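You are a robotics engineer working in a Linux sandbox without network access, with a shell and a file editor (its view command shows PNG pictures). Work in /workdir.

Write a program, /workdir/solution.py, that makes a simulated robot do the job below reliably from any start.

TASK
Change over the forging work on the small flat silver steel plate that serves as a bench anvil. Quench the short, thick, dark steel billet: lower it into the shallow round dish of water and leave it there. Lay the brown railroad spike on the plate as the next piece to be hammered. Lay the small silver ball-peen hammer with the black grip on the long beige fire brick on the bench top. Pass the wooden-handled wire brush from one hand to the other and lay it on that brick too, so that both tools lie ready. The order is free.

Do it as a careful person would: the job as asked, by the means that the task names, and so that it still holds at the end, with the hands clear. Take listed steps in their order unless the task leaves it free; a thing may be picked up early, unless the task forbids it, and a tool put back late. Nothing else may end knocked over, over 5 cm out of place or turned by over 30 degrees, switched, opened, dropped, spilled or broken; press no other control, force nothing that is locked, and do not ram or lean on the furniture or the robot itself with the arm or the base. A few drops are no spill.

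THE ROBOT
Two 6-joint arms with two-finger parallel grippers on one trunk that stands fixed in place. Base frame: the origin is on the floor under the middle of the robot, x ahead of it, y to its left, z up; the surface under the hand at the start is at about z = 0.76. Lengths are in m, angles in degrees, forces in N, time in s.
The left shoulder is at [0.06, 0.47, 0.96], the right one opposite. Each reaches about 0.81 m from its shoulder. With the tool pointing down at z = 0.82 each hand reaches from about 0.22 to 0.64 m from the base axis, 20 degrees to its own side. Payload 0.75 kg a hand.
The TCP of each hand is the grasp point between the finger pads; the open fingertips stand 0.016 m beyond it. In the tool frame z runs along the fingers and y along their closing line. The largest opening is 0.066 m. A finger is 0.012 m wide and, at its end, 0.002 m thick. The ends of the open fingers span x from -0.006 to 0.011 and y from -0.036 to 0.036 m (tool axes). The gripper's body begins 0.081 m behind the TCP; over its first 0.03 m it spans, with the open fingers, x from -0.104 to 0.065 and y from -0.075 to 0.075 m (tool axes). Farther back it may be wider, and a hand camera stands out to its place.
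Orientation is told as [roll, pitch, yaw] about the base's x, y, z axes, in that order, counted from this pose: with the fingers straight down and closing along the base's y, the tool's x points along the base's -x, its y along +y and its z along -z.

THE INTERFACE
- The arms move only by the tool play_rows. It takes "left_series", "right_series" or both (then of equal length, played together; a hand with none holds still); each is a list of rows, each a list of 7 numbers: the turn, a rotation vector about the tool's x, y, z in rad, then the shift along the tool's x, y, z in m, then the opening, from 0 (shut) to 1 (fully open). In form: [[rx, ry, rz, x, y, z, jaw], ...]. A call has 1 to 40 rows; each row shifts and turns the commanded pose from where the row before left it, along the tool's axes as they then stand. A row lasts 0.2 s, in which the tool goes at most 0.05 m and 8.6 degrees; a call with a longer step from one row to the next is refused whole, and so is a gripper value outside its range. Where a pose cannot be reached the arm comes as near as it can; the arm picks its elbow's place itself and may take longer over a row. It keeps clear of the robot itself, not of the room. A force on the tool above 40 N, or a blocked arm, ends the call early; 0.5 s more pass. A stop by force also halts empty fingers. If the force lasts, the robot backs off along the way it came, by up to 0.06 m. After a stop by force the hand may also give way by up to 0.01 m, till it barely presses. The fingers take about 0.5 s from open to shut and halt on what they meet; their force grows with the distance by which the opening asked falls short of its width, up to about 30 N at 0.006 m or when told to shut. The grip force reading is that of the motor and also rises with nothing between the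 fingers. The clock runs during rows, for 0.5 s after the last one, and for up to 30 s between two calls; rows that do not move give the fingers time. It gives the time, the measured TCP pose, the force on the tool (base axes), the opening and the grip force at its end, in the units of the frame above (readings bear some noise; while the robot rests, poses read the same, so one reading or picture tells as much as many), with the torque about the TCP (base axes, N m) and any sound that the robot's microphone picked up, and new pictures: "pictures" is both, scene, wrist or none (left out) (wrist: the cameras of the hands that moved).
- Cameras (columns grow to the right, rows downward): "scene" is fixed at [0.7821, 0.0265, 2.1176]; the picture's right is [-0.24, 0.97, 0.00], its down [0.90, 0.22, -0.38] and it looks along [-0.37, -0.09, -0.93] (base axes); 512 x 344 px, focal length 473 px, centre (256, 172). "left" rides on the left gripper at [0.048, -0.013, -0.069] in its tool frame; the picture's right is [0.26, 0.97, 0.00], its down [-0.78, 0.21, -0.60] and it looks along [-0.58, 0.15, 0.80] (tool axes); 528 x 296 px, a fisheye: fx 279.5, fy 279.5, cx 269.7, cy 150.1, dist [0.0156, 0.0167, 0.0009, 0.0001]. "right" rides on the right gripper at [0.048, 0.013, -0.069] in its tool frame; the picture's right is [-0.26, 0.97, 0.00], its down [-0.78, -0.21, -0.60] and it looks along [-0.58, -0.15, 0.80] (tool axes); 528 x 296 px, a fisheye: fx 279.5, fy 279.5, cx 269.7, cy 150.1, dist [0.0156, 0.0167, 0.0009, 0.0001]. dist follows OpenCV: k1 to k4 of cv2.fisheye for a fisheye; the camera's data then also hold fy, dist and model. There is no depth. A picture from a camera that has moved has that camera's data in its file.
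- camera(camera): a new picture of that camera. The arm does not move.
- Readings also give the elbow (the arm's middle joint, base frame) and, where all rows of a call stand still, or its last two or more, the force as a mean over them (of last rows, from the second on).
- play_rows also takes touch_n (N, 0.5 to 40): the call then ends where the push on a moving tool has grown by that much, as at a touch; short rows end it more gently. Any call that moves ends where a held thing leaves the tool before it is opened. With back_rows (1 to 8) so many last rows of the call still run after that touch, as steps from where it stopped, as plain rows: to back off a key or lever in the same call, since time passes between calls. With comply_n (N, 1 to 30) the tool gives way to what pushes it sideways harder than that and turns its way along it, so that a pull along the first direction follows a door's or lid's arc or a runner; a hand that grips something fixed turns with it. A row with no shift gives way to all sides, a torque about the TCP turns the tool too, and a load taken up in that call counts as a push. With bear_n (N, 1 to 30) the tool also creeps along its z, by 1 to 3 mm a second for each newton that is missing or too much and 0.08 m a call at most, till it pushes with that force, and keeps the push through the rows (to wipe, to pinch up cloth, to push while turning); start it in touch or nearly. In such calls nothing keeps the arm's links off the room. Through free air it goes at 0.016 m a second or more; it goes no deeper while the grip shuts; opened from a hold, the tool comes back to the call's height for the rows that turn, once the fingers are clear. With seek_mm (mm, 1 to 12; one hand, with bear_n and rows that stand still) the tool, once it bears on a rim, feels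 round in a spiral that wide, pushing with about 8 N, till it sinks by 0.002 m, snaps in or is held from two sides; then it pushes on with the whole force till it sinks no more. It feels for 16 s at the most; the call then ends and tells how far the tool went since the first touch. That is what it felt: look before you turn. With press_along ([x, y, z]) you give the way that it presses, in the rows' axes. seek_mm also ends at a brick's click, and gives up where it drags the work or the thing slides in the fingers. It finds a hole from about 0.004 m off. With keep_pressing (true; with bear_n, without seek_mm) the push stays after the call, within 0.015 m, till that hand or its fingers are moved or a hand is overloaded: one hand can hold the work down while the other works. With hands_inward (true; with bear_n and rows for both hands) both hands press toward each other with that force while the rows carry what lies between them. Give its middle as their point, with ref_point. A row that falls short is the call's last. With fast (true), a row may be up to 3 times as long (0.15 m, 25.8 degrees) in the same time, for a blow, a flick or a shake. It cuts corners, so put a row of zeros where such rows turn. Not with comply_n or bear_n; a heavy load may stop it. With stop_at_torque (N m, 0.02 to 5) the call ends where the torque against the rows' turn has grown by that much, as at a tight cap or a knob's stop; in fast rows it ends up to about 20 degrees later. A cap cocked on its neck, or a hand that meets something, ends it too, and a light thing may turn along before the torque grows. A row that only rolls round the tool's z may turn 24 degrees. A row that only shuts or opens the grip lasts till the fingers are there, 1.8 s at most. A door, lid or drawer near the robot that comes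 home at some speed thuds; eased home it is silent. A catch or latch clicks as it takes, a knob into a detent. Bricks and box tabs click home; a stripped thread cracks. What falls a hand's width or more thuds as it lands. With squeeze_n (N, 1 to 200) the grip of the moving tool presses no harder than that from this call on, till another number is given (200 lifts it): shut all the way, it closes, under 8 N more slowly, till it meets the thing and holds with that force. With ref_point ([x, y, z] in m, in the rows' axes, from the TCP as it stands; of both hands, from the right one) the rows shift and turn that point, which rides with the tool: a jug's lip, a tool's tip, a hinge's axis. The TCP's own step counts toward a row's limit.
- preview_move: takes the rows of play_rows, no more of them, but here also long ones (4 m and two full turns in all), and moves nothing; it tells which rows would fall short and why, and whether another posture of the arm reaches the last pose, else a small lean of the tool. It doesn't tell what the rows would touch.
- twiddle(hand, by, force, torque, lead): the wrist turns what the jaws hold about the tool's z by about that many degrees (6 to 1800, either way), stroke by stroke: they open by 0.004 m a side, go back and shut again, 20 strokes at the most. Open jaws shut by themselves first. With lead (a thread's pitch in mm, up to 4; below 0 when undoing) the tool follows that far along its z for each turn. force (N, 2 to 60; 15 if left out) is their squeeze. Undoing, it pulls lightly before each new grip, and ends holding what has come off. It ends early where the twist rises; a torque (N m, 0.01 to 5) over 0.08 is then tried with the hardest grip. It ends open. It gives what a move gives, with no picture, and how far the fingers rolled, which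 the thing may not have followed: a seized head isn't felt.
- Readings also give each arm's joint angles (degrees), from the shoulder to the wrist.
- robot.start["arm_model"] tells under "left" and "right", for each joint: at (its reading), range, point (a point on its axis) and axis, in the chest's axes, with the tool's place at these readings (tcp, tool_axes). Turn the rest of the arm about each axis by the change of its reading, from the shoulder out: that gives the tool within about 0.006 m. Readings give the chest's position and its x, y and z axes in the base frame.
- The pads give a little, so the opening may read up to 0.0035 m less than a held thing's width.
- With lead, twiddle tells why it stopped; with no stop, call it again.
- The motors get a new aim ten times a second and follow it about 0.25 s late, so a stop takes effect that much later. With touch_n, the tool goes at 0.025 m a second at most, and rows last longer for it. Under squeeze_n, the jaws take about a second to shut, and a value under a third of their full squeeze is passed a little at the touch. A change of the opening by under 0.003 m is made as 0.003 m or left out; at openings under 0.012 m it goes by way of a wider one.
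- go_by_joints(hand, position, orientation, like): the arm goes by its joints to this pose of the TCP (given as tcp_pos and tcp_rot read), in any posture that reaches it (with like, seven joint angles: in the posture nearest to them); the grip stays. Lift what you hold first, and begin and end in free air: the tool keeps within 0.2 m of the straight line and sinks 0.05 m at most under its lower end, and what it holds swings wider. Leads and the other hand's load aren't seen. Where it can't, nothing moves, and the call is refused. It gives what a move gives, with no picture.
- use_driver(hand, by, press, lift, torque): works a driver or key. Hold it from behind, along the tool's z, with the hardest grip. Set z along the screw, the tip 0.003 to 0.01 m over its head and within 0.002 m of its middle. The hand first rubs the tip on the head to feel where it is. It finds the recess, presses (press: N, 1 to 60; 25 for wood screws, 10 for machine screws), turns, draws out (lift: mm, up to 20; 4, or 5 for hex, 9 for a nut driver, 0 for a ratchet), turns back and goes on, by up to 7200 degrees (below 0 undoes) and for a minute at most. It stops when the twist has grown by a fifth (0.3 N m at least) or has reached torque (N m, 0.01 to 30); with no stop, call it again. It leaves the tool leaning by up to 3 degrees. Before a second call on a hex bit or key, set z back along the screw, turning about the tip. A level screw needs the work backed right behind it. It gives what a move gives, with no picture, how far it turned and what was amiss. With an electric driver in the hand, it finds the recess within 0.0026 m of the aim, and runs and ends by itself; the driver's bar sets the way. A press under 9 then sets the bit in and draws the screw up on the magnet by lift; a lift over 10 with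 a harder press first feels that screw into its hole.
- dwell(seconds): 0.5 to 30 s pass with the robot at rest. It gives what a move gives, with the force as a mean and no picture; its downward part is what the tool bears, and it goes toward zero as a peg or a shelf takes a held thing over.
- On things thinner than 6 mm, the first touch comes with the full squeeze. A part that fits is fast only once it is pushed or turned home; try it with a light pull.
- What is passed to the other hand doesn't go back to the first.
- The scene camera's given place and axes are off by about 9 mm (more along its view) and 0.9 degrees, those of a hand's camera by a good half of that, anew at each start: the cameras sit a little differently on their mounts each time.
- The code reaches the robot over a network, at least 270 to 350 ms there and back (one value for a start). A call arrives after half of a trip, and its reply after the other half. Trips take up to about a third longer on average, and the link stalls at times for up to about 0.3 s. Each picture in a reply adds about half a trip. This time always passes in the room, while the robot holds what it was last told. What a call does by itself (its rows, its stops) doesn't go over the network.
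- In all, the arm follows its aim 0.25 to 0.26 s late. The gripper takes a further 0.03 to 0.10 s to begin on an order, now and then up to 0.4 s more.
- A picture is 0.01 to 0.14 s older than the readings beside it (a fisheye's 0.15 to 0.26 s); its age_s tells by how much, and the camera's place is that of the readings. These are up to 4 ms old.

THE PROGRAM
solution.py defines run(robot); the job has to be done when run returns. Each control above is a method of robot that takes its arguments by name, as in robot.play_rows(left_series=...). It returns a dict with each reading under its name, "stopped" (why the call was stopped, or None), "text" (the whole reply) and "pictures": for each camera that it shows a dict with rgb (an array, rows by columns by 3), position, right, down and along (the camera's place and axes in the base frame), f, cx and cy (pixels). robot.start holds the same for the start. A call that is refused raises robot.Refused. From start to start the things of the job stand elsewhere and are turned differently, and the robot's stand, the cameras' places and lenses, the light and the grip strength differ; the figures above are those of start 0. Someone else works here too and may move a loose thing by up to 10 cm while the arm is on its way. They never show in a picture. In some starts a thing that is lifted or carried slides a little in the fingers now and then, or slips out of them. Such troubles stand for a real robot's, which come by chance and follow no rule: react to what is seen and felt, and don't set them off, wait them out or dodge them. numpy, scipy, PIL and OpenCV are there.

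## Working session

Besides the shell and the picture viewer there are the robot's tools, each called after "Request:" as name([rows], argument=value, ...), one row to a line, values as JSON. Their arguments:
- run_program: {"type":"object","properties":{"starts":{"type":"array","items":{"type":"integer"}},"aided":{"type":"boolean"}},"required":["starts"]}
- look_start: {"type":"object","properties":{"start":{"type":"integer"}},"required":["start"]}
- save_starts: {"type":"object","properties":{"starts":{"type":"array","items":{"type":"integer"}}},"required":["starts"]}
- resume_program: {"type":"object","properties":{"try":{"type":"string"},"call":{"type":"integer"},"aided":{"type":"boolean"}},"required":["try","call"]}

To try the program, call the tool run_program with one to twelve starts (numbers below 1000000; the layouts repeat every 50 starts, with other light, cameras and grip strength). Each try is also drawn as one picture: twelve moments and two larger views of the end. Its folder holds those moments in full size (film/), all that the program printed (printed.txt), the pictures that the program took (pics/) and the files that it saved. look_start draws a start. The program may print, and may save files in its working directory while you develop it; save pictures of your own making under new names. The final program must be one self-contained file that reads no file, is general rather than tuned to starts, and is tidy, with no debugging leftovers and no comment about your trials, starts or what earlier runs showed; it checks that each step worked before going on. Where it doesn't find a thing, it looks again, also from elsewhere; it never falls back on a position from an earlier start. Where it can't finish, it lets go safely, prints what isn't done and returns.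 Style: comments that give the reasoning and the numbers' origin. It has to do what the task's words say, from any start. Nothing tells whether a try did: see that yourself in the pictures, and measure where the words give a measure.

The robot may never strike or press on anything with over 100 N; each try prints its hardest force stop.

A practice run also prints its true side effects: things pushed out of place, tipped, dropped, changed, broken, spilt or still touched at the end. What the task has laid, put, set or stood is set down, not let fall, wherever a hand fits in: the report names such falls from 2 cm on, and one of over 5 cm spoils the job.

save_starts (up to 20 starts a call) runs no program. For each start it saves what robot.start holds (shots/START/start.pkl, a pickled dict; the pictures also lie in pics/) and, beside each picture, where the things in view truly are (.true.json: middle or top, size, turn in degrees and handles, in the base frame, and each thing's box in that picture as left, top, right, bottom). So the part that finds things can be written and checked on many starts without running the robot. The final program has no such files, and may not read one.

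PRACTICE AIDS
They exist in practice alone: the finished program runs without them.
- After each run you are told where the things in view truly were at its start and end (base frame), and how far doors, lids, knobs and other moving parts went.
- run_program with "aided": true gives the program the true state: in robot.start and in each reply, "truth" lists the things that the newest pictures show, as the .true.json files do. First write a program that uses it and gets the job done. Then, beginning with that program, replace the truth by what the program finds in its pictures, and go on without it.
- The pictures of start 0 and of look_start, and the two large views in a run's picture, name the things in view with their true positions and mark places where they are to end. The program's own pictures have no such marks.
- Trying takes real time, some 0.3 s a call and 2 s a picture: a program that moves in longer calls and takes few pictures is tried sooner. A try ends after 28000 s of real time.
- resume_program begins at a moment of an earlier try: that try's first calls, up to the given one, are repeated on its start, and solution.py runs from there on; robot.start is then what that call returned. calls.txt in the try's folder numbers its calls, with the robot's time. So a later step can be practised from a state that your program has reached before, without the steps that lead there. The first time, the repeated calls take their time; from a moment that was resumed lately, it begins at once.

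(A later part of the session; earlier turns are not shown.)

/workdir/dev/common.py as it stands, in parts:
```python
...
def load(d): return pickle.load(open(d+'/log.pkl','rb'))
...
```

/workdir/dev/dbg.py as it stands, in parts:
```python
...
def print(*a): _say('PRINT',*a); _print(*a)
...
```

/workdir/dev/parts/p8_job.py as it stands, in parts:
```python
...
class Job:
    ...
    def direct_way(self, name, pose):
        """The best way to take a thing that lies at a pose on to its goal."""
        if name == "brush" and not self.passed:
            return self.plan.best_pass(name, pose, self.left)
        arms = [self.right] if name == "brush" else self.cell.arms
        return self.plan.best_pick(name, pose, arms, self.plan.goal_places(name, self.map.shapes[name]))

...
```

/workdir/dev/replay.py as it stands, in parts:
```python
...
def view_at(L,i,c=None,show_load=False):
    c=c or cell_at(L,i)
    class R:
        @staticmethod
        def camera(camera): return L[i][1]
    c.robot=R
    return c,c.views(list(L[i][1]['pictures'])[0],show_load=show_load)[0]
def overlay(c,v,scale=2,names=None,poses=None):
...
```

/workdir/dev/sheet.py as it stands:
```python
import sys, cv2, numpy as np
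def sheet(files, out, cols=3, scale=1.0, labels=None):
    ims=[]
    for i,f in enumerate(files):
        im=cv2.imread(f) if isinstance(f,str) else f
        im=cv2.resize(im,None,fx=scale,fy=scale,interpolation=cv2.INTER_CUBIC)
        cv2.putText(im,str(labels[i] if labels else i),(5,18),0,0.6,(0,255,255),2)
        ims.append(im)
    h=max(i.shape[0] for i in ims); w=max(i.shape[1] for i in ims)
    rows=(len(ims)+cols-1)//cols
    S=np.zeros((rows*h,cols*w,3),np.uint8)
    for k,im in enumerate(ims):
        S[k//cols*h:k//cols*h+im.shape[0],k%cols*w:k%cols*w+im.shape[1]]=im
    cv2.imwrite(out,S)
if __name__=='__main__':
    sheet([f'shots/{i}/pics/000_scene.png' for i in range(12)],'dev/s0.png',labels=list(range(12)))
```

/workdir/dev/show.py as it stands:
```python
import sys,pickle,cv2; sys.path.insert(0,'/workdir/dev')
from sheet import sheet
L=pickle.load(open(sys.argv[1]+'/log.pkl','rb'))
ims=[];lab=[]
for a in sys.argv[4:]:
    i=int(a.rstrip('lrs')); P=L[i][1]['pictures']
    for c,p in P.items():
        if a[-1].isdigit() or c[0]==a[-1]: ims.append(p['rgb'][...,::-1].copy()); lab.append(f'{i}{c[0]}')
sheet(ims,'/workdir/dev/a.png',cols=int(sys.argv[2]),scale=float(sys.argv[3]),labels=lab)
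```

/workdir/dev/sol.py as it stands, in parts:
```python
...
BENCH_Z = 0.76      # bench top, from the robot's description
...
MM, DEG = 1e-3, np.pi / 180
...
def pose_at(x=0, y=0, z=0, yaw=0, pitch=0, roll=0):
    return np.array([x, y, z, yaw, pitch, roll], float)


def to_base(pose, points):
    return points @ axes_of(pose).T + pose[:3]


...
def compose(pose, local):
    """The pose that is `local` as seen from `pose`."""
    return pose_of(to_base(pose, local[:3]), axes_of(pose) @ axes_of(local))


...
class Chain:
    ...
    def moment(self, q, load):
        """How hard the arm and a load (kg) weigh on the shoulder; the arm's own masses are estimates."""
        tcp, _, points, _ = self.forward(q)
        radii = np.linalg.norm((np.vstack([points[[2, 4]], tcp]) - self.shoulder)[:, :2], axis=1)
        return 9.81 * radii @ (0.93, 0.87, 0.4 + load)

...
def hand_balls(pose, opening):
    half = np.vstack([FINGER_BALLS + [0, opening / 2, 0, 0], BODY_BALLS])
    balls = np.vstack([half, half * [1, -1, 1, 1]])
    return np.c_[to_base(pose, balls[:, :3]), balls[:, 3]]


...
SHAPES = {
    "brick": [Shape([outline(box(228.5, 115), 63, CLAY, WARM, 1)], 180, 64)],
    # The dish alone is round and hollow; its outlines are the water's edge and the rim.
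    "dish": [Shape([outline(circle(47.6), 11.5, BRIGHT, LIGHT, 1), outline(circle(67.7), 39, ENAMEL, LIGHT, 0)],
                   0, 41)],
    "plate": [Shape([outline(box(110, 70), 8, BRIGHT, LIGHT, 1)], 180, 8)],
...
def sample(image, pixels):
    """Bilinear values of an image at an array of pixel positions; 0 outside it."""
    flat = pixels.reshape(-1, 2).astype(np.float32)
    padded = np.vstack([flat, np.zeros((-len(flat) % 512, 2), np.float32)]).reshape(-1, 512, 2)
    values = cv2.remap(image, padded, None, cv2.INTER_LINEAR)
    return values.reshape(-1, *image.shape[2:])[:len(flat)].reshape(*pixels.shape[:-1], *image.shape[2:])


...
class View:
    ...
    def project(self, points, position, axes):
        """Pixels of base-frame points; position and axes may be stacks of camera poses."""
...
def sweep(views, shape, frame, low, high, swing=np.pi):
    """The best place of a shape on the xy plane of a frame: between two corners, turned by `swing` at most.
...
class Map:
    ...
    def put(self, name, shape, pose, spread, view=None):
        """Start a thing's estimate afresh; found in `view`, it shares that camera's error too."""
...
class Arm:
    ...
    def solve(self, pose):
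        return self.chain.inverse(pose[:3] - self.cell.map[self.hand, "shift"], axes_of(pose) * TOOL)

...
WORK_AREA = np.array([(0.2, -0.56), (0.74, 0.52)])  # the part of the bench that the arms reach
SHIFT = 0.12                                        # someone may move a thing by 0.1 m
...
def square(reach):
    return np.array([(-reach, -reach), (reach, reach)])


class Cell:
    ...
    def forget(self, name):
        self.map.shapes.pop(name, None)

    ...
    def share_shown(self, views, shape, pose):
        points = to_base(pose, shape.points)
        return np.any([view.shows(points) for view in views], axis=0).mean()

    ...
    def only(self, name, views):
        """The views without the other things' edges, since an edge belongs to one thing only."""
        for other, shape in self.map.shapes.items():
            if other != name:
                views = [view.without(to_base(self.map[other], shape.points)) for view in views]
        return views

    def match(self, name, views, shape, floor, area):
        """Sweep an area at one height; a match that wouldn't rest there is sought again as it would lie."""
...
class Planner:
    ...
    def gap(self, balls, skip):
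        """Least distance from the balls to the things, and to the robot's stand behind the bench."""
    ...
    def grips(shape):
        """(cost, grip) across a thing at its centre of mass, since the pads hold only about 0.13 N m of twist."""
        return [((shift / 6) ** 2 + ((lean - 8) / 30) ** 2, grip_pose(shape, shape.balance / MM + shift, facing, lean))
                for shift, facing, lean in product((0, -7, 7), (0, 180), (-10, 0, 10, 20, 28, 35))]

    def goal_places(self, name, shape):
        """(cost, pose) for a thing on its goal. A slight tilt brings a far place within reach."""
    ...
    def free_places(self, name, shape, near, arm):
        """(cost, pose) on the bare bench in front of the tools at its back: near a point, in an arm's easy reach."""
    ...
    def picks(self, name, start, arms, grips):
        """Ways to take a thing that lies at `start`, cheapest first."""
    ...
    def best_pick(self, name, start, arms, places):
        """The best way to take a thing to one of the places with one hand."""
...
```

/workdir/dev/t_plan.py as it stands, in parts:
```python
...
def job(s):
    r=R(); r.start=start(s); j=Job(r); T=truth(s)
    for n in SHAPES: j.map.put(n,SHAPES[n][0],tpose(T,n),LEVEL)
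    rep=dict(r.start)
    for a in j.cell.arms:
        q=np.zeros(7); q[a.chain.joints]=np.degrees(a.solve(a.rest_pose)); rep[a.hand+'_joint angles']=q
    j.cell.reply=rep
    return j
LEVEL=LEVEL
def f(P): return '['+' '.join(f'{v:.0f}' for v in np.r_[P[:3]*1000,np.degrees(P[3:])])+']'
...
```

```bash
cd /workdir/dev && cat > t_relay.py <<'E'
from t_plan import *
for s in map(int,sys.argv[1:]):
    j=job(s); P=j.plan
    for n in ('hammer','brush'):
        sh=SHAPES[n][0]; pl=min(P.goal_places(n,sh),key=cost_of)[1]; j.map.put(n,sh,pl,LEVEL)
    n='billet'; sh=SHAPES[n][0]; pose=j.map[n]
    print(s,'billet',f(pose),'dish',f(j.map['dish']),'plate',f(j.map['plate']),'brick',f(j.map['brick']),'spike',f(j.map['spike']))
    for a in j.cell.arms:
        w=P.best_pick(n,pose,[a],P.goal_places(n,sh)); print(' direct',a.hand,round(w.cost,1))
    worker=min(j.cell.arms,key=lambda arm: np.linalg.norm(j.map['dish'][:3]-arm.chain.shoulder))
    places=P.free_places(n,sh,worker.chain.shoulder*[1,.6,1]+[.3,0,0],worker)
    r=P.best_pick(n,pose,j.cell.arms,places); print(' relay',worker.hand,len(places),round(r.cost,1),r.arm and r.arm.hand,r.arm and f(r.place))
    if r.arm: print(' after',j.direct_way(n,r.place).cost)
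E
python3 t_relay.py 27 30 37; cat old/parts_v5/p8_job.py | sed -n '/def choose/,/def approach/p'
```

```text
27 billet [470 20 768 -90 0 0] dish [485 272 760 132 0 0] plate [470 20 760 -90 0 0] brick [546 -178 760 -16 0 0] spike [384 10 760 -92 0 0]
 direct left 20.3
 direct right 60
 relay left 708 19.3 left [360 280 760 270 0 0]
 after 0.005712387225179284
30 billet [420 -80 768 -90 0 0] dish [399 85 760 -14 0 0] plate [420 -80 760 -90 0 0] brick [488 -289 760 128 0 0] spike [330 -101 760 -90 0 0]
 direct left 60
 direct right 46.4
 relay left 746 8.2 right [280 40 760 300 0 0]
 after 0.004622150488743332
37 billet [470 -80 768 -90 0 0] dish [573 156 760 -116 0 0] plate [470 -80 760 -90 0 0] brick [588 -251 760 -19 0 0] spike [380 -101 760 -90 0 0]
 direct left 60
 direct right 60
 relay left 924 12.0 right [280 80 760 240 0 0]
 after 0.6174621964757412
    def choose(self, name):
        """(arm, grip, room, places): how to take a thing, and where to if not straight to its goal."""
        shape = self.map.shapes[name]
        arms = [self.right] if name == "brush" and self.passed else self.cell.arms
        if name == "brush" and not self.passed:
            cost, *pick = self.plan.best_pass(self.left, self.right)
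            worker = self.left
        else:
            cost, *pick = self.plan.best_pick(name, arms, self.plan.goal_places(name, shape))
            worker = min(arms, key=lambda arm: np.linalg.norm(self.map[GOALS[name]][:3] - arm.chain.shoulder))
        if cost == np.inf or (cost > DETOUR and name not in self.relayed):
            places = self.plan.free_places(name, shape, worker.chain.shoulder * [1, 0.6, 1] + [0.3, 0, 0], worker)
            detour, *relay = self.plan.best_pick(name, arms, places)
            if detour + DETOUR < cost:
                return *relay, places
        if cost == np.inf:
            raise Trouble(f"no way was found to take the {name}")
        return *pick, None

    def approach(self, arm, name, grip, room, excused):
```

```bash
cd /workdir/dev && python3 t_plan3.py 0 27 30 37; ls ../runs | tr '\n' ' '
```

```text
27 | ham 1.0 r | bru 2.0 l (80,-26) e138 w19 r78 > (10,35) lay 0.9 e73 w53 r80 v31 s0 t0 | bil 20.3 l | spi 0.5 l 6
30 | ham 0.1 r | bru 3.5 l (80,30) e142 w26 r-125 > (10,-26) lay 1.3 e68 w82 r59 v-31 s0 t0 | bil 7.4 r | spi 0.0 r 8
37 | ham 0.7 r | bru 2.0 l (80,-26) e115 w35 r82 > (10,35) lay 0.9 e75 w49 r75 v31 s0 t0 | bil 14.3 r RELAY(60) 280 80 760 0.6 l | spi 1.4 r 7
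012_start1 012_start12 012_start15 012_start2 012_start23 012_start35 012_start4 012_start5 012_start7 012_start9 013_start50 013_start52 013_start53 013_start56 013_start60 013_start66 013_start67 013_start70 013_start71 013_start75 013_start80 013_start87 014_start52 015_start66 016_start13 016_start17 016_start19 016_start23 016_start27 016_start31 016_start37 016_start52 016_start62 016_start66 016_start75 016_start80 017_start62 018_start52 019_start52 019_start60 
```

```bash
cd /workdir/dev && grep -n "best_pick\|transfer\|set_down\|PRINT\|STOP" ../runs/016_start27/trace.txt ../runs/016_start80/trace.txt | cut -c1-220; cat > t_relay.py <<'E'
from t_plan import *
for s in map(int,sys.argv[1:]):
    j=job(s); P=j.plan
    n='billet'; sh=SHAPES[n][0]; pose=j.map[n]
    print(s,'billet',f(pose),'dish',f(j.map['dish']),'plate',f(j.map['plate']),'brick',f(j.map['brick']),'spike',f(j.map['spike']))
    for a in j.cell.arms:
        for w in P.picks(n,pose,[a],P.grips(sh))[:3]:
            h=compose(pose,w.grip); q=a.solve(h+pose_at(z=.06))
            if q is not None: print(' pick',a.hand,round(w.cost,1),f(w.grip),np.degrees(q),'moment',round(a.chain.moment(q,sh.mass),2),'gap',round(1000*P.gap(hand_balls(h,.046),[n,'plate'])))
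        w=P.best_pick(n,pose,[a],P.goal_places(n,sh)); print(' direct',a.hand,round(w.cost,1))
E
python3 t_relay.py 27 30 37
```

```text
../runs/016_start27/trace.txt:9:  3 t0 > transfer hammer
../runs/016_start27/trace.txt:10:  3 t0   best_pick hammer (left,right) <100> -> (1.04,right,[54 0 18 180 0 0],0.009)
../runs/016_start27/trace.txt:18: 22 t0 > set_down right [566 -208 824 164 -0 -0] brick
../runs/016_start27/trace.txt:26: 31 t0 > transfer brush
../runs/016_start27/trace.txt:53: 66 t0 > set_down right [534 -142 824 -16 0 0] brick
../runs/016_start27/trace.txt:61: 77 t0 > transfer billet
../runs/016_start27/trace.txt:62: 77 t0   best_pick billet (left,right) <72> -> (25.8,left,[7 0 22 180 35 0],0.009)
../runs/016_start27/trace.txt:63: 77 t0   best_pick billet (left,right) <692> -> (24.8,left,[7 0 22 180 35 0],0.009)
../runs/016_start27/trace.txt:66: 89 t0   best_pick billet (left,right) <72> -> (25.3,left,[7 0 22 180 35 0],0.009)
../runs/016_start27/trace.txt:67: 89 t0   best_pick billet (left,right) <692> -> (24.2,left,[7 0 22 180 35 0],0.009)
../runs/016_start27/trace.txt:75:104 t0 > set_down left [485 274 772 105 10 -0] dish
../runs/016_start27/trace.txt:83:115 t0 > transfer spike
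../runs/016_start27/trace.txt:84:115 t0   best_pick spike (left,right) <150> -> (0.812,left,[10 0 21 0 35 0],0.009)
../runs/016_start27/trace.txt:100:135 t0 > set_down left [470 27 768 -90 0 0] plate
../runs/016_start80/trace.txt:9:  3 t0 > transfer hammer
../runs/016_start80/trace.txt:10:  3 t0   best_pick hammer (left,right) <100> -> (0.0986,right,[54 0 19 0 10 0],0.009)
../runs/016_start80/trace.txt:18: 22 t0 > set_down right [485 -322 824 128 0 0] brick
../runs/016_start80/trace.txt:27: 32 t0 > transfer brush
../runs/016_start80/trace.txt:56: 69 t0 > set_down right [498 -252 824 -53 -0 -0] brick
../runs/016_start80/trace.txt:64: 78 t0 > transfer billet
../runs/016_start80/trace.txt:65: 78 t0   best_pick billet (left,right) <72> -> (38.1,right,[7 0 21 180 10 0],0.009)
../runs/016_start80/trace.txt:66: 78 t0   best_pick billet (left,right) <744> -> (6.02,right,[0 0 19 0 0 0],0.009)
../runs/016_start80/trace.txt:72: 90 t196 > set_down right [280 40 760 90 0 0] bench
../runs/016_start80/trace.txt:80:101 t0 > transfer billet
../runs/016_start80/trace.txt:81:101 t0   best_pick billet (left,right) <72> -> (0.00669,left,[0 0 21 180 10 0],0.009)
../runs/016_start80/trace.txt:89:115 t0 > set_down left [399 89 764 104 -0 -0] dish
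../runs/016_start80/trace.txt:98:126 t0 > transfer spike
../runs/016_start80/trace.txt:99:126 t0   best_pick spike (left,right) <150> -> (7.32,right,[10 0 19 0 -10 0],0.009)
../runs/016_start80/trace.txt:100:126 t0   best_pick spike (left,right) <581> -> (0.598,right,[10 0 19 180 10 0],0.009)
../runs/016_start80/trace.txt:108:141 t0 > set_down right [417 -82 768 82 -0 -0] plate
27 billet [470 20 768 -90 0 0] dish [485 272 760 132 0 0] plate [470 20 760 -90 0 0] brick [546 -178 760 -16 0 0] spike [384 10 760 -92 0 0]
 pick left 18.7 [-7 0 22 0 35 0] [ 38.7  43.9  69.9  36.4  48.8 -71.6] moment 11.71 gap 41
 pick left 21.9 [0 0 22 0 35 0] [ 39.3  44.7  68.2  35.9  49.2 -70.4] moment 11.82 gap 41
 pick left 25.6 [-7 0 22 0 28 0] [ 40.4  45.6  64.   26.   54.3 -62. ] moment 11.87 gap 43
 direct left 20.3
 pick right 55.3 [7 0 22 180 35 0] [ 41.9  49.5  59.1  33.   51.4 -64.5] moment 12.33 gap 3
 pick right 60.6 [0 0 22 180 35 0] [ 42.5  50.6  56.8  32.4  52.  -63.2] moment 12.44 gap 10
 pick right 68.8 [7 0 22 180 28 0] [ 43.5  52.2  51.3  23.5  58.7 -55.7] moment 12.51 gap 10
 direct right 60
30 billet [420 -80 768 -90 0 0] dish [399 85 760 -14 0 0] plate [420 -80 760 -90 0 0] brick [488 -289 760 128 0 0] spike [330 -101 760 -90 0 0]
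 pick left 75.5 [-7 0 22 0 35 0] [ 50.   51.7  54.9  29.1  49.2 -54.6] moment 12.6 gap 9
 pick left 86.1 [0 0 22 0 35 0] [ 50.4  53.1  52.1  28.4  50.2 -53.2] moment 12.72 gap 11
 pick left 100.6 [7 0 22 0 35 0] [ 50.9  54.6  49.   27.6  51.3 -51.9] moment 12.85 gap 14
 direct left 60
 pick right 0.0 [0 0 21 180 10 0] [ 44.6  37.4  75.5   8.1  60.3 -49. ] moment 10.76 gap 32
 pick right 0.2 [0 0 22 180 20 0] [ 41.8  33.9  83.6  19.2  50.5 -59. ] moment 10.44 gap 18
 pick right 0.7 [0 0 22 180 28 0] [ 39.4  32.1  89.2  31.1  44.5 -70.4] moment 10.24 gap 7
 direct right 7.2
37 billet [470 -80 768 -90 0 0] dish [573 156 760 -116 0 0] plate [470 -80 760 -90 0 0] brick [588 -251 760 -19 0 0] spike [380 -101 760 -90 0 0]
 direct left 60
 pick right 3.1 [0 0 22 180 28 0] [ 35.9  38.9  76.6  29.2  51.  -70.1] moment 11.09 gap 3
 pick right 3.5 [7 0 22 180 20 0] [ 37.5  40.1  72.1  18.9  56.8 -61.4] moment 11.18 gap 11
 pick right 3.9 [0 0 22 180 20 0] [ 38.1  41.   70.5  18.6  57.3 -60.5] moment 11.29 gap 13
 direct right 60
```

```bash
cd /workdir/dev && grep -n "" ../runs/016_start62/trace.txt | sed -n 20,90p | cut -c1-200; python3 - <<'E'
import pickle
L=pickle.load(open('../runs/016_start62/log.pkl','rb'))
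print([(i,list(q['pictures'])) for i,(m,q) in enumerate(L) if q.get('pictures')])
E
```

```text
20: 24 t55     held right hammer [543 -270 852 88 2 -1] true [0.534, -0.273, 0.849] -93.0 92 [0.833, 0.866] w 0.0206
21: 25 t57     held right hammer [544 -274 846 88 0 -0] true [0.534, -0.274, 0.849] -93.0 93 [0.833, 0.865] w 0.0206
22: 26 t59     held right hammer [544 -275 845 88 -0 -1] true [0.537, -0.273, 0.833] -93.0 92 [0.82, 0.846] w 0.0206
23: 27 t61     held right hammer [548 -275 828 88 0 -1] true [0.539, -0.272, 0.833] -93.0 92 [0.821, 0.846] w 0.0206
24: 28 t62     held right hammer [550 -274 827 88 1 -2] true [0.539, -0.272, 0.833] -93.0 92 [0.821, 0.846] w 0.0206
25: 28 t62   land 0.845 -> 0.00456
26: 31 t72 > survey
27: 32 t0 > transfer brush
28: 32 t0   best_pass left right -> (5.66,left,[5 0 37 0 35 0],0.009)
29: 46 t0 > grasp left brush [5 0 37 0 35 0]
30: 49 t106 > hand_over left right
31: 50 t109 STOP stopped in row 7 (left hand): the held thing left the tool; the commanded pose is now the measured one
32: 50 t109     held left brush [315 306 760 -40 -0 -0] true [0.312, 0.328, 0.774] -42.0 83 [0.757, 0.792] w 0.0293
33: 50 t109 PRINT Trouble: the brush has slipped out of the left hand.
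34: 53 t116 > survey
35: 54 t0   search brush (scene) True shape0 [324 338 760 -40 0 0] last 0.13
36: 54 t0 > transfer brush
37: 54 t0   best_pass left right -> (inf,left,[5 0 37 0 35 0],0.005)
38: 54 t0   best_pick brush (left,right) <257> -> (0.0347,left,[37 0 36 0 10 0],0.009)
39: 60 t0   still brush (left) False found 0.05 rival 0.07 share 0.43 [321 336 760 -40 0 -0] [322 353 760 -47 0 -0]
40: 63 t137 > survey
41: 64 t0   best_pass left right -> (inf,left,[5 0 37 0 35 0],0.005)
42: 64 t0   best_pick brush (left,right) <258> -> (0.035,left,[37 0 36 0 10 0],0.009)
43: 69 t148 > grasp left brush [37 0 36 0 10 0]
44: 71 t152 STOP stopped in row 2 (left hand): the force on the tool passed its limit at 41 N (the readings are from after the stop); the commanded pose is now the measured one
45: 72 t153 STOP stopped in row 4 (left hand): the force on the tool passed its limit at 40 N (the readings are from after the stop); the commanded pose is now the measured one
46: 73 t155 STOP stopped in row 4 (left hand): the force on the tool passed its limit at 42 N (the readings are from after the stop); the commanded pose is now the measured one
47: 74 t157 STOP stopped in row 5 (left hand): the force on the tool passed its limit at 40 N (the readings are from after the stop); the commanded pose is now the measured one
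48: 74 t157 PRINT Trouble: the left hand is held up.
49: 77 t164 > survey
50: 78 t0 > transfer brush
51: 78 t0   best_pass left right -> (inf,left,[5 0 37 0 35 0],0.005)
52: 78 t0   best_pick brush (left,right) <257> -> (0.0351,left,[37 0 36 0 10 0],0.009)
53: 86 t0   still brush (left) False found 0.05 rival 0.07 share 0.43 [320 328 760 -41 -0 -0] [376 280 760 -41 -0 -0]
54: 88 t184 > survey
55: 89 t0   best_pass left right -> (inf,left,[5 0 37 0 35 0],0.005)
56: 89 t0   best_pick brush (left,right) <257> -> (0.0341,left,[37 0 36 0 10 0],0.009)
57: 94 t196 > grasp left brush [37 0 36 0 10 0]
58: 96 t200 STOP stopped in row 3 (left hand): the force on the tool passed its limit at 40 N (the readings are from after the stop); the commanded pose is now the measured one
59: 97 t201 STOP stopped in row 4 (left hand): the force on the tool passed its limit at 40 N (the readings are from after the stop); the commanded pose is now the measured one
60: 98 t203 STOP stopped in row 5 (left hand): the force on the tool passed its limit at 40 N (the readings are from after the stop); the commanded pose is now the measured one
61: 99 t205 STOP stopped in row 5 (left hand): the force on the tool passed its limit at 40 N (the readings are from after the stop); the commanded pose is now the measured one
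62: 99 t205 PRINT Trouble: the left hand is held up.
63:102 t212 > survey
64:103 t0 > transfer brush
65:103 t0   best_pass left right -> (inf,left,[5 0 37 0 35 0],0.005)
66:103 t0   best_pick brush (left,right) <257> -> (0.0332,left,[37 0 36 0 10 0],0.009)
67:111 t0   still brush (left) False found 0.06 rival 0.07 share 0.43 [315 320 760 -42 -0 -0] [315 338 760 -49 -0 -0]
68:113 t232 > survey
69:114 t0   best_pass left right -> (inf,left,[5 0 37 0 35 0],0.005)
70:114 t0   best_pick brush (left,right) <257> -> (0.0327,left,[37 0 36 0 10 0],0.009)
71:116 t0   still brush (left) True found 0.17 rival 0.17 share 0.70 [312 320 760 -42 -0 -0] [326 314 760 -44 -0 -0]
72:119 t243 > grasp left brush [37 0 36 0 10 0]
73:121 t247 STOP stopped in row 3 (left hand): the force on the tool passed its limit at 40 N (the readings are from after the stop); the commanded pose is now the measured one
74:122 t248 STOP stopped in row 4 (left hand): the force on the tool passed its limit at 40 N (the readings are from after the stop); the commanded pose is now the measured one
75:123 t250 STOP stopped in row 4 (left hand): the force on the tool passed its limit at 40 N (the readings are from after the stop); the commanded pose is now the measured one
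76:124 t252 STOP stopped in row 4 (left hand): the force on the tool passed its limit at 40 N (the readings are from after the stop); the commanded pose is now the measured one
77:124 t252 PRINT Trouble: the left hand is held up.
78:127 t259 > survey
79:128 t0 > transfer brush
80:128 t0   best_pass left right -> (inf,left,[5 0 37 0 35 0],0.005)
81:128 t0   best_pick brush (left,right) <257> -> (0.0327,left,[37 0 36 0 10 0],0.009)
82:130 t0   still brush (left) True found 0.18 rival 0.18 share 0.75 [305 314 760 -43 -0 -0] [305 322 760 -46 -0 -0]
83:136 t0   still brush (left) False found 0.07 rival 0.07 share 0.43 [305 314 760 -43 -0 -0] [308 334 760 -51 -0 -0]
84:138 t279 > survey
85:139 t0   best_pass left right -> (inf,left,[5 0 37 0 35 0],0.005)
86:139 t0   best_pick brush (left,right) <257> -> (0.033,left,[37 0 36 0 10 0],0.009)
87:144 t291 > grasp left brush [37 0 36 0 10 0]
88:146 t294 STOP stopped in row 3 (left hand): the force on the tool passed its limit at 40 N (the readings are from after the stop); the commanded pose is now the measured one
89:147 t296 STOP stopped in row 5 (left hand): the force on the tool passed its limit at 40 N (the readings are from after the stop); the commanded pose is now the measured one
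90:148 t298 STOP stopped in row 4 (left hand): the force on the tool passed its limit at 40 N (the readings are from after the stop); the commanded pose is now the measured one
[(0, ['scene', 'right', 'left']), (3, ['scene']), (5, ['right']), (7, ['right']), (9, ['right']), (11, ['right']), (15, ['right']), (21, ['right']), (22, ['scene']), (32, ['scene']), (34, ['left']), (36, ['left']), (38, ['left']), (40, ['left']), (46, ['left']), (54, ['scene']), (56, ['left']), (60, ['left']), (64, ['scene']), (66, ['left']), (78, ['scene']), (80, ['left']), (86, ['left']), (89, ['scene']), (91, ['left']), (103, ['scene']), (105, ['left']), (111, ['left']), (114, ['scene']), (116, ['left']), (128, ['scene']), (130, ['left']), (136, ['left']), (139, ['scene']), (141, ['left']), (153, ['scene']), (155, ['left']), (160, ['left']), (163, ['scene']), (165, ['left']), (178, ['scene']), (180, ['left']), (185, ['left']), (188, ['scene']), (190, ['left']), (192, ['scene']), (194, ['left']), (198, ['left']), (202, ['scene']), (204, ['left']), (216, ['scene']), (218, ['left']), (224, ['left']), (231, ['left']), (232, ['scene']), (243, ['scene']), (245, ['left']), (249, ['left']), (255, ['left']), (256, ['scene']), (259, ['scene']), (261, ['left']), (262, ['scene']), (271, ['scene'])]
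```

```bash
cd /workdir/dev && (timeout 550 python3 t_plan3.py 1 $(seq 0 2 39) > plan_v1a.txt &  timeout 550 python3 t_plan3.py 2 $(seq 1 2 39) > plan_v1b.txt; wait); cat plan_v1a.txt plan_v1b.txt | cut -c1-200
```

```text
 0 | ham 0.1 r | bru 4.9 l (80,30) e144 w25 r-133 > (10,-26) lay 3.1 e103 w40 r108 v37 s0 t0 | bil 2.4 r RELAY(17) 280 80 760 0.0 l | spi 0.0 r 9
 2 | ham 0.5 r | bru 3.3 l (10,-26) e118 w21 r103 > (80,30) lay 1.8 e116 w30 r75 v-29 s7 t0 | bil 3.0 r RELAY(21) 280 80 760 0.0 l | spi 0.0 r 7
 4 | ham 0.7 r | bru 4.5 l (80,-26) e130 w30 r68 > (10,35) lay 3.4 e98 w30 r69 v-37 s0 t0 | bil 1.4 l | spi 0.9 l 5
 6 | ham 0.3 r | bru 6.1 l (80,-26) e85 w77 r-21 > (10,35) lay 3.0 e61 w69 r94 v-31 s0 t0 | bil 0.0 l | spi 0.0 l 9
 8 | ham 0.0 r | bru 3.0 l (10,35) e132 w24 r-128 > (80,-26) lay 1.9 e68 w67 r88 v31 s0 t0 | bil 2.8 l | spi 0.8 r 4
10 | ham 0.2 r | bru 4.8 l (10,35) e117 w20 r-106 > (80,-14) lay 3.7 e58 w81 r64 v-31 s0 t0 | bil 2.8 l | spi 0.2 l 4
12 | ham 0.1 r | bru 6.6 l (80,-26) e89 w77 r-4 > (10,35) lay 4.0 e60 w67 r-91 v37 s0 t0 | bil 0.0 l | spi 0.0 l 4
14 | ham 0.2 r | bru 5.4 l (10,35) e109 w59 r136 > (80,-26) lay 2.8 e60 w70 r92 v31 s-0 t0 | bil 3.5 l | spi 0.2 l 6
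16 | ham 0.0 r | bru 3.4 l (10,35) e127 w19 r-121 > (80,-26) lay 2.4 e62 w78 r73 v31 s0 t0 | bil 2.4 r RELAY(60) 280 80 760 0.0 l | spi 0.2 r 8
18 | ham 0.1 r | bru 4.8 l (80,-26) e131 w45 r41 > (10,35) lay 3.0 e66 w84 r121 v31 s0 t0 | bil 2.8 l | spi 0.2 l 6
20 | ham 0.1 r | bru 5.4 l (80,-26) e69 w86 r-20 > (10,35) lay 2.3 e65 w80 r102 v31 s0 t6 | bil 2.8 l | spi 0.2 l 5
22 | ham 0.3 r | bru 3.4 l (80,-26) e135 w36 r53 > (10,35) lay 2.1 e76 w67 r93 v31 s0 t6 | bil 3.0 r RELAY(21) 280 80 760 0.0 l | spi 0.0 r 8
24 | ham 0.1 r | bru 5.1 l (80,-26) e144 w32 r48 > (10,35) lay 3.5 e111 w18 r-53 v37 s0 t0 | bil 0.0 l | spi 0.3 l 5
26 | ham 0.1 r | bru 3.2 l (10,35) e131 w21 r-127 > (80,-26) lay 1.7 e97 w65 r63 v29 s7 t0 | bil 2.9 r RELAY(21) 320 80 760 0.0 l | spi 0.6 r 7
28 | ham 0.1 r | bru 3.6 l (10,35) e131 w28 r-128 > (80,-14) lay 2.2 e67 w76 r66 v-31 s0 t0 | bil 2.8 l | spi 0.2 l 5
30 | ham 0.1 r | bru 4.8 l (80,-26) e141 w23 r63 > (10,35) lay 2.2 e79 w72 r103 v-31 s0 t6 | bil 5.0 r RELAY(38) 280 40 760 0.0 l | spi 6.5 r 12
32 | ham 0.1 r | bru 2.8 l (10,-26) e136 w38 r49 > (80,-26) lay 1.8 e66 w78 r69 v-29 s7 t0 | bil 0.0 l | spi 0.0 l 4
34 | ham 0.3 r | bru 3.3 l (80,-26) e145 w26 r54 > (10,35) lay 2.5 e68 w66 r96 v-31 s0 t0 | bil 3.0 r RELAY(21) 320 80 760 0.0 l | spi 0.0 r 7
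36 | ham 0.0 r | bru 2.4 l (10,35) e124 w20 r-117 > (80,-26) lay 1.5 e114 w36 r105 v29 s7 t0 | bil 0.0 l | spi 0.0 l 3
38 | ham 0.0 r | bru 5.2 l (80,-26) e151 w32 r41 > (10,-26) lay 3.2 e101 w49 r90 v-37 s0 t0 | bil 0.0 l | spi 0.0 l 4
 1 | ham 0.0 r | bru 6.1 l (80,-26) e69 w86 r-20 > (10,-26) lay 3.0 e60 w70 r90 v-29 s-7 t0 | bil 2.7 l | spi 0.2 l 10
 3 | ham 0.1 r | bru 5.4 l (10,35) e139 w27 r-138 > (80,-14) lay 4.1 e62 w77 r73 v31 s0 t0 | bil 0.0 l | spi 0.0 l 4
 5 | ham 1.4 r | bru 17.2 l (10,35) e123 w16 r-115 > (80,-14) lay 15.5 e50 w68 r81 v31 s0 t12 | bil 2.8 l | spi 0.9 r 9
 7 | ham 0.0 r | bru 4.4 l (10,35) e136 w30 r-135 > (80,-26) lay 3.1 e101 w53 r95 v31 s0 t6 | bil 2.8 l | spi 0.2 l 5
 9 | ham 0.2 r | bru 7.7 l (10,-26) e119 w23 r96 > (80,30) lay 4.5 e120 w16 r22 v37 s0 t0 | bil 0.0 l | spi 0.0 l 8
11 | ham 0.6 r | bru 4.2 l (10,35) e127 w22 r-121 > (80,-14) lay 3.0 e69 w76 r42 v-29 s-7 t6 | bil 0.0 l | spi 0.0 l 4
13 | ham 0.0 r | bru 3.9 l (10,35) e123 w21 r-116 > (80,-26) lay 3.1 e103 w50 r99 v31 s0 t6 | bil 3.0 r RELAY(21) 280 80 760 0.0 l | spi 0.0 r 6
15 | ham 0.1 r | bru 3.9 l (10,35) e114 w19 r-100 > (80,-26) lay 3.1 e70 w66 r102 v31 s0 t6 | bil 2.5 r RELAY(23) 280 80 760 0.2 l | spi 0.0 r 8
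17 | ham 0.3 r | bru 6.5 l (80,-26) e142 w28 r56 > (10,35) lay 5.2 e119 w15 r58 v-29 s-7 t0 | bil 2.9 r RELAY(21) 320 80 760 0.0 l | spi 0.4 r 12
19 | ham 0.2 r | bru 4.1 l (10,35) e123 w21 r-116 > (80,-26) lay 3.3 e68 w62 r99 v-37 s0 t0 | bil 2.9 r RELAY(25) 320 80 760 3.0 l | spi 0.7 r 8
21 | ham 0.1 r | bru 7.1 l (80,-26) e69 w86 r-20 > (10,-26) lay 4.0 e57 w74 r86 v29 s-7 t0 | bil 2.8 l | spi 0.2 l 9
23 | ham 0.3 r | bru 4.6 l (10,-26) e109 w24 r111 > (80,30) lay 3.3 e98 w36 r-55 v-31 s0 t6 | bil 3.0 r RELAY(60) 320 80 760 5.2 l | spi 0.0 r 8
25 | ham 0.3 r | bru 7.0 l (80,-26) e94 w73 r-21 > (10,35) lay 3.9 e58 w72 r96 v33 s-7 t0 | bil 5.6 r RELAY(21) 280 80 760 0.0 l | spi 0.2 r 15
27 | ham 1.0 r | bru 3.4 l (80,-26) e138 w19 r73 > (10,35) lay 2.3 e68 w58 r85 v33 s-7 t0 | bil 20.3 l | spi 0.5 l 6
29 | ham 0.6 r | bru 6.1 l (10,-26) e93 w75 r-4 > (80,30) lay 3.6 e114 w25 r73 v-31 s0 t6 | bil 2.9 r RELAY(21) 320 80 760 0.0 l | spi 0.5 r 10
31 | ham 0.1 r | bru 5.0 l (80,-26) e128 w19 r89 > (10,35) lay 3.1 e119 w17 r-58 v29 s-7 t6 | bil 3.2 r RELAY(21) 280 80 760 0.0 l | spi 0.0 r 8
33 | ham 0.0 r | bru 3.6 l (80,-26) e148 w24 r52 > (10,-26) lay 2.3 e87 w52 r98 v-29 s-7 t0 | bil 2.8 l | spi 0.2 l 4
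35 | ham 0.3 r | bru 5.3 l (80,-26) e156 w21 r43 > (10,35) lay 2.7 e65 w74 r105 v33 s-7 t0 | bil 0.0 l | spi 0.0 l 4
37 | ham 0.7 r | bru 3.5 l (80,-26) e115 w34 r80 > (10,35) lay 2.3 e71 w54 r81 v33 s-7 t0 | bil 18.1 r RELAY(60) 320 40 760 0.5 l | spi 2.0 r 8
39 | ham 0.6 r | bru 5.1 l (80,-26) e133 w31 r63 > (10,35) lay 2.8 e104 w29 r85 v29 s-7 t6 | bil 4.3 r RELAY(21) 320 80 760 0.0 l | spi 1.5 r 9
```

```bash
cd /workdir/dev && cat > t_side.py <<'E'
from replay import *
run=sys.argv[1]; L=load('../runs/'+run); ims=[];lab=[]
for i in map(int,sys.argv[2:]):
    c,v=view_at(L,i); T=L[i][1].get('truth') or []
    t=[t for t in T if t['name']=='wire brush']
    last=c.map['brush']; c.forget('brush'); vs=c.only('brush',[v]); res=[]
    area=WORK_AREA if v.name=='scene' else last[:2]+square(SHIFT)
    for k,sh in enumerate(SHAPES['brush']):
        fd,p=c.match('brush',vs,sh,0,area); res.append((fd,sh,p))
        print(i,v.name,k,f'{fd:.2f} share {c.share_shown(vs,sh,p):.2f}',np.r_[p[:3]*1000,np.degrees(p[3:])])
    if t: print('   true',t[0]['centre'],t[0]['yaw'],t[0]['tilt'],t[0]['foot_top_z'])
    fd,sh,p=max(res,key=lambda r:r[0])
    im=overlay(c,v,3,names=['x'],poses=[(sh,p,(0,255,0))])
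    q=v.project(p[None,:3],v.position,v.axes)[0]*3
    if v.name=='scene':
        x,y=int(q[0]),int(q[1]); im=cv2.resize(im[max(y-150,0):y+150,max(x-250,0):x+250],(1000,600),interpolation=cv2.INTER_CUBIC)
    else: im=cv2.resize(im,(1000,560))
    ims.append(im); lab.append(str(i))
sheet(ims,'a.png',cols=2,scale=.8,labels=lab)
E
python3 t_side.py 016_start62 54 56 64 66 78 80
```

```text
54 scene 0 0.35 share 1.00 [324. 338. 760. -40.   0.   0.]
54 scene 1 0.57 share 1.00 [326.  348.  760.  137.5   0.    0. ]
54 scene 2 0.58 share 1.00 [328.  346.  760.  -42.5   0.    0. ]
   true [0.312, 0.328, 0.774] -42.0 83 [0.757, 0.792]
56 left 0 0.19 share 0.68 [309.3 336.  760.  140.    0.    0. ]
56 left 1 0.43 share 0.78 [313.3 324.  760.  -42.5   0.    0. ]
56 left 2 0.34 share 0.90 [361.3 280.  760.  137.5   0.    0. ]
   true [0.312, 0.328, 0.774] -42.0 83 [0.757, 0.792]
64 scene 0 0.36 share 1.00 [324. 338. 760. -40.   0.   0.]
64 scene 1 0.57 share 1.00 [326.  348.  760.  137.5   0.    0. ]
64 scene 2 0.57 share 1.00 [328.  346.  760.  -42.5   0.    0. ]
   true [0.312, 0.328, 0.774] -42.0 83 [0.757, 0.792]
66 left 0 0.19 share 0.64 [309.7 335.5 760.  142.5   0.    0. ]
66 left 1 0.40 share 0.74 [311.7 325.5 760.  -42.5   0.    0. ]
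66 left 2 0.34 share 0.92 [371.7 269.5 760.  137.5   0.    0. ]
   true [0.312, 0.328, 0.774] -42.0 83 [0.757, 0.792]
78 scene 0 0.36 share 1.00 [318. 334. 760. 135.   0.   0.]
78 scene 1 0.62 share 1.00 [306. 322. 760. -45.   0.   0.]
78 scene 2 0.58 share 1.00 [322. 340. 760. -45.   0.   0.]
   true [0.308, 0.322, 0.774] -44.0 83 [0.757, 0.792]
80 left 0 0.18 share 0.70 [303.7 331.6 760.  137.5   0.    0. ]
80 left 1 0.43 share 0.80 [307.7 319.6 760.  -45.    0.    0. ]
80 left 2 0.33 share 0.90 [347.7 279.6 760.  135.    0.    0. ]
   true [0.308, 0.322, 0.774] -44.0 83 [0.757, 0.792]
```

View /workdir/dev/a.png

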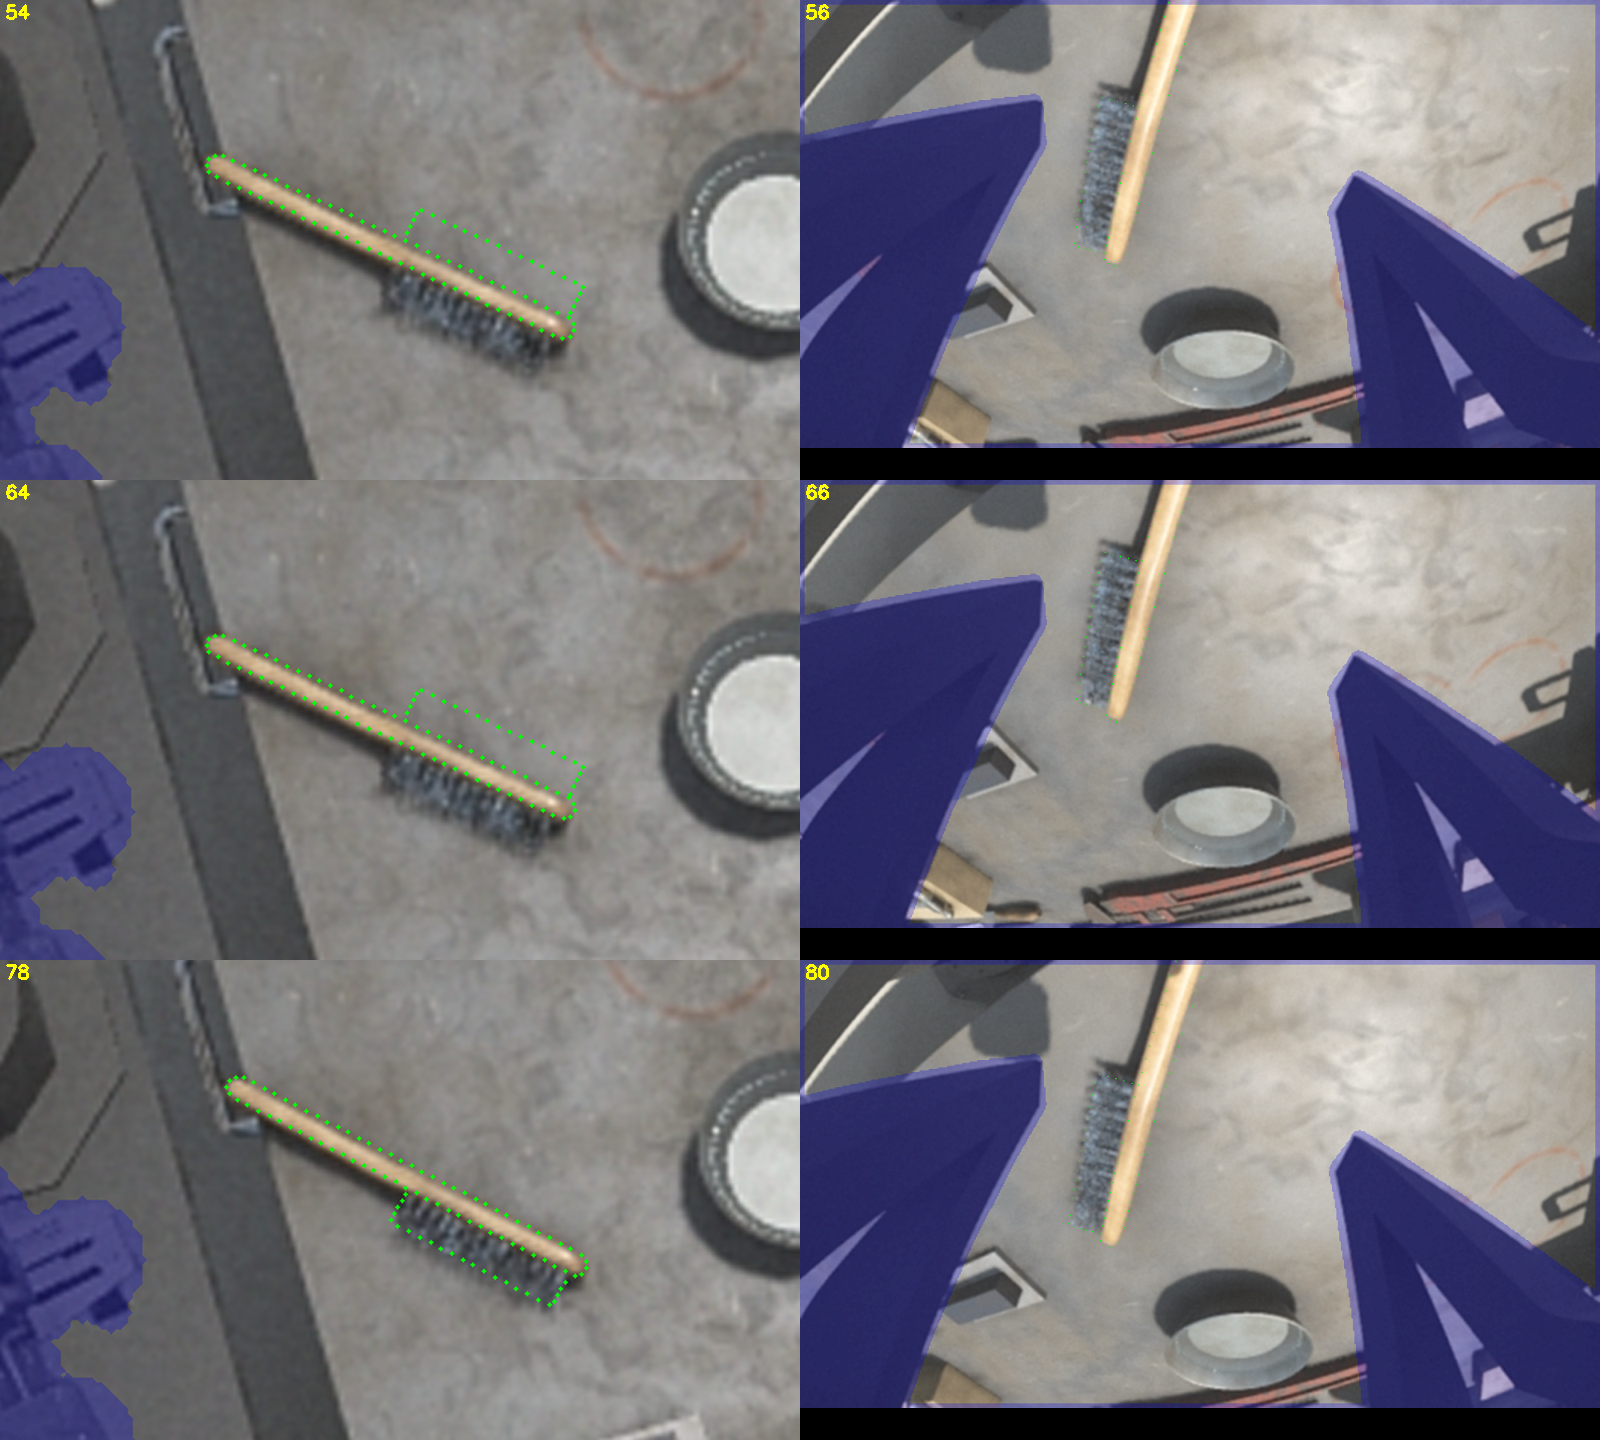

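```bash
cd /workdir/dev && cat > t_col.py <<'E'
from replay import *
L=load('../runs/016_start62')
for i in (54,56,64,66,78,80,103,114,128):
    c,v=view_at(L,i); c.forget('brush'); last=c.map['brush']
    sh=SHAPES['brush'][1]; fd,p=sweep([v],sh,pose_at(*last[:2],BENCH_Z,-43*DEG),*square(.03),10*DEG)
    out=[]
    for y in (-2,-8,-16,-26,26):
        pts=to_base(p,np.array([(x,y,22) for x in range(12,118,3)])*MM); px=v.project(pts,v.position,v.axes)
        out.append(np.round(np.median(sample(v.colours,px),axis=0),2).tolist())
    print(i,v.name,f'{fd:.2f}',[[round(a,2) for a in o] for o in out])
E
python3 t_col.py; python3 show.py ../runs/016_start52 3 1 $(python3 -c "
import pickle
L=pickle.load(open('../runs/016_start52/log.pkl','rb'))
print(*[i for i,(m,q) in enumerate(L) if 'scene' in (q.get('pictures') or {}) and i>60][:9])")
```

```text
54 scene 0.60 [[-0.53, -0.14, -0.01], [-0.46, -0.18, -0.01], [-0.38, -0.16, -0.01], [-0.31, -0.03, -0.0], [-0.06, 0.0, -0.0]]
56 left 0.41 [[-0.29, -0.17, -0.01], [-0.24, -0.17, -0.01], [-0.13, -0.11, -0.01], [0.02, -0.03, -0.0], [-0.04, 0.01, -0.0]]
64 scene 0.60 [[-0.5, -0.15, -0.01], [-0.45, -0.19, -0.01], [-0.4, -0.16, -0.01], [-0.3, -0.03, -0.01], [-0.06, 0.01, -0.0]]
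66 left 0.39 [[-0.31, -0.17, -0.01], [-0.29, -0.16, -0.01], [-0.14, -0.09, -0.01], [0.02, -0.03, -0.0], [-0.04, 0.02, -0.0]]
78 scene 0.63 [[-0.52, -0.13, -0.02], [-0.53, -0.15, -0.02], [-0.42, -0.13, -0.01], [-0.29, -0.03, -0.01], [-0.09, 0.01, -0.0]]
80 left 0.43 [[-0.31, -0.18, -0.01], [-0.27, -0.18, -0.01], [-0.16, -0.16, -0.01], [-0.0, -0.02, -0.0], [-0.04, 0.02, -0.0]]
103 scene 0.63 [[-0.57, -0.14, -0.02], [-0.52, -0.12, -0.02], [-0.45, -0.1, -0.02], [-0.26, -0.02, -0.01], [-0.12, 0.02, -0.0]]
114 scene 0.64 [[-0.56, -0.14, -0.01], [-0.54, -0.13, -0.01], [-0.46, -0.09, -0.01], [-0.27, -0.02, -0.0], [-0.11, 0.01, -0.0]]
128 scene 0.63 [[-0.55, -0.15, -0.01], [-0.54, -0.18, -0.01], [-0.45, -0.12, -0.0], [-0.28, -0.02, 0.0], [-0.08, 0.0, -0.0]]
```

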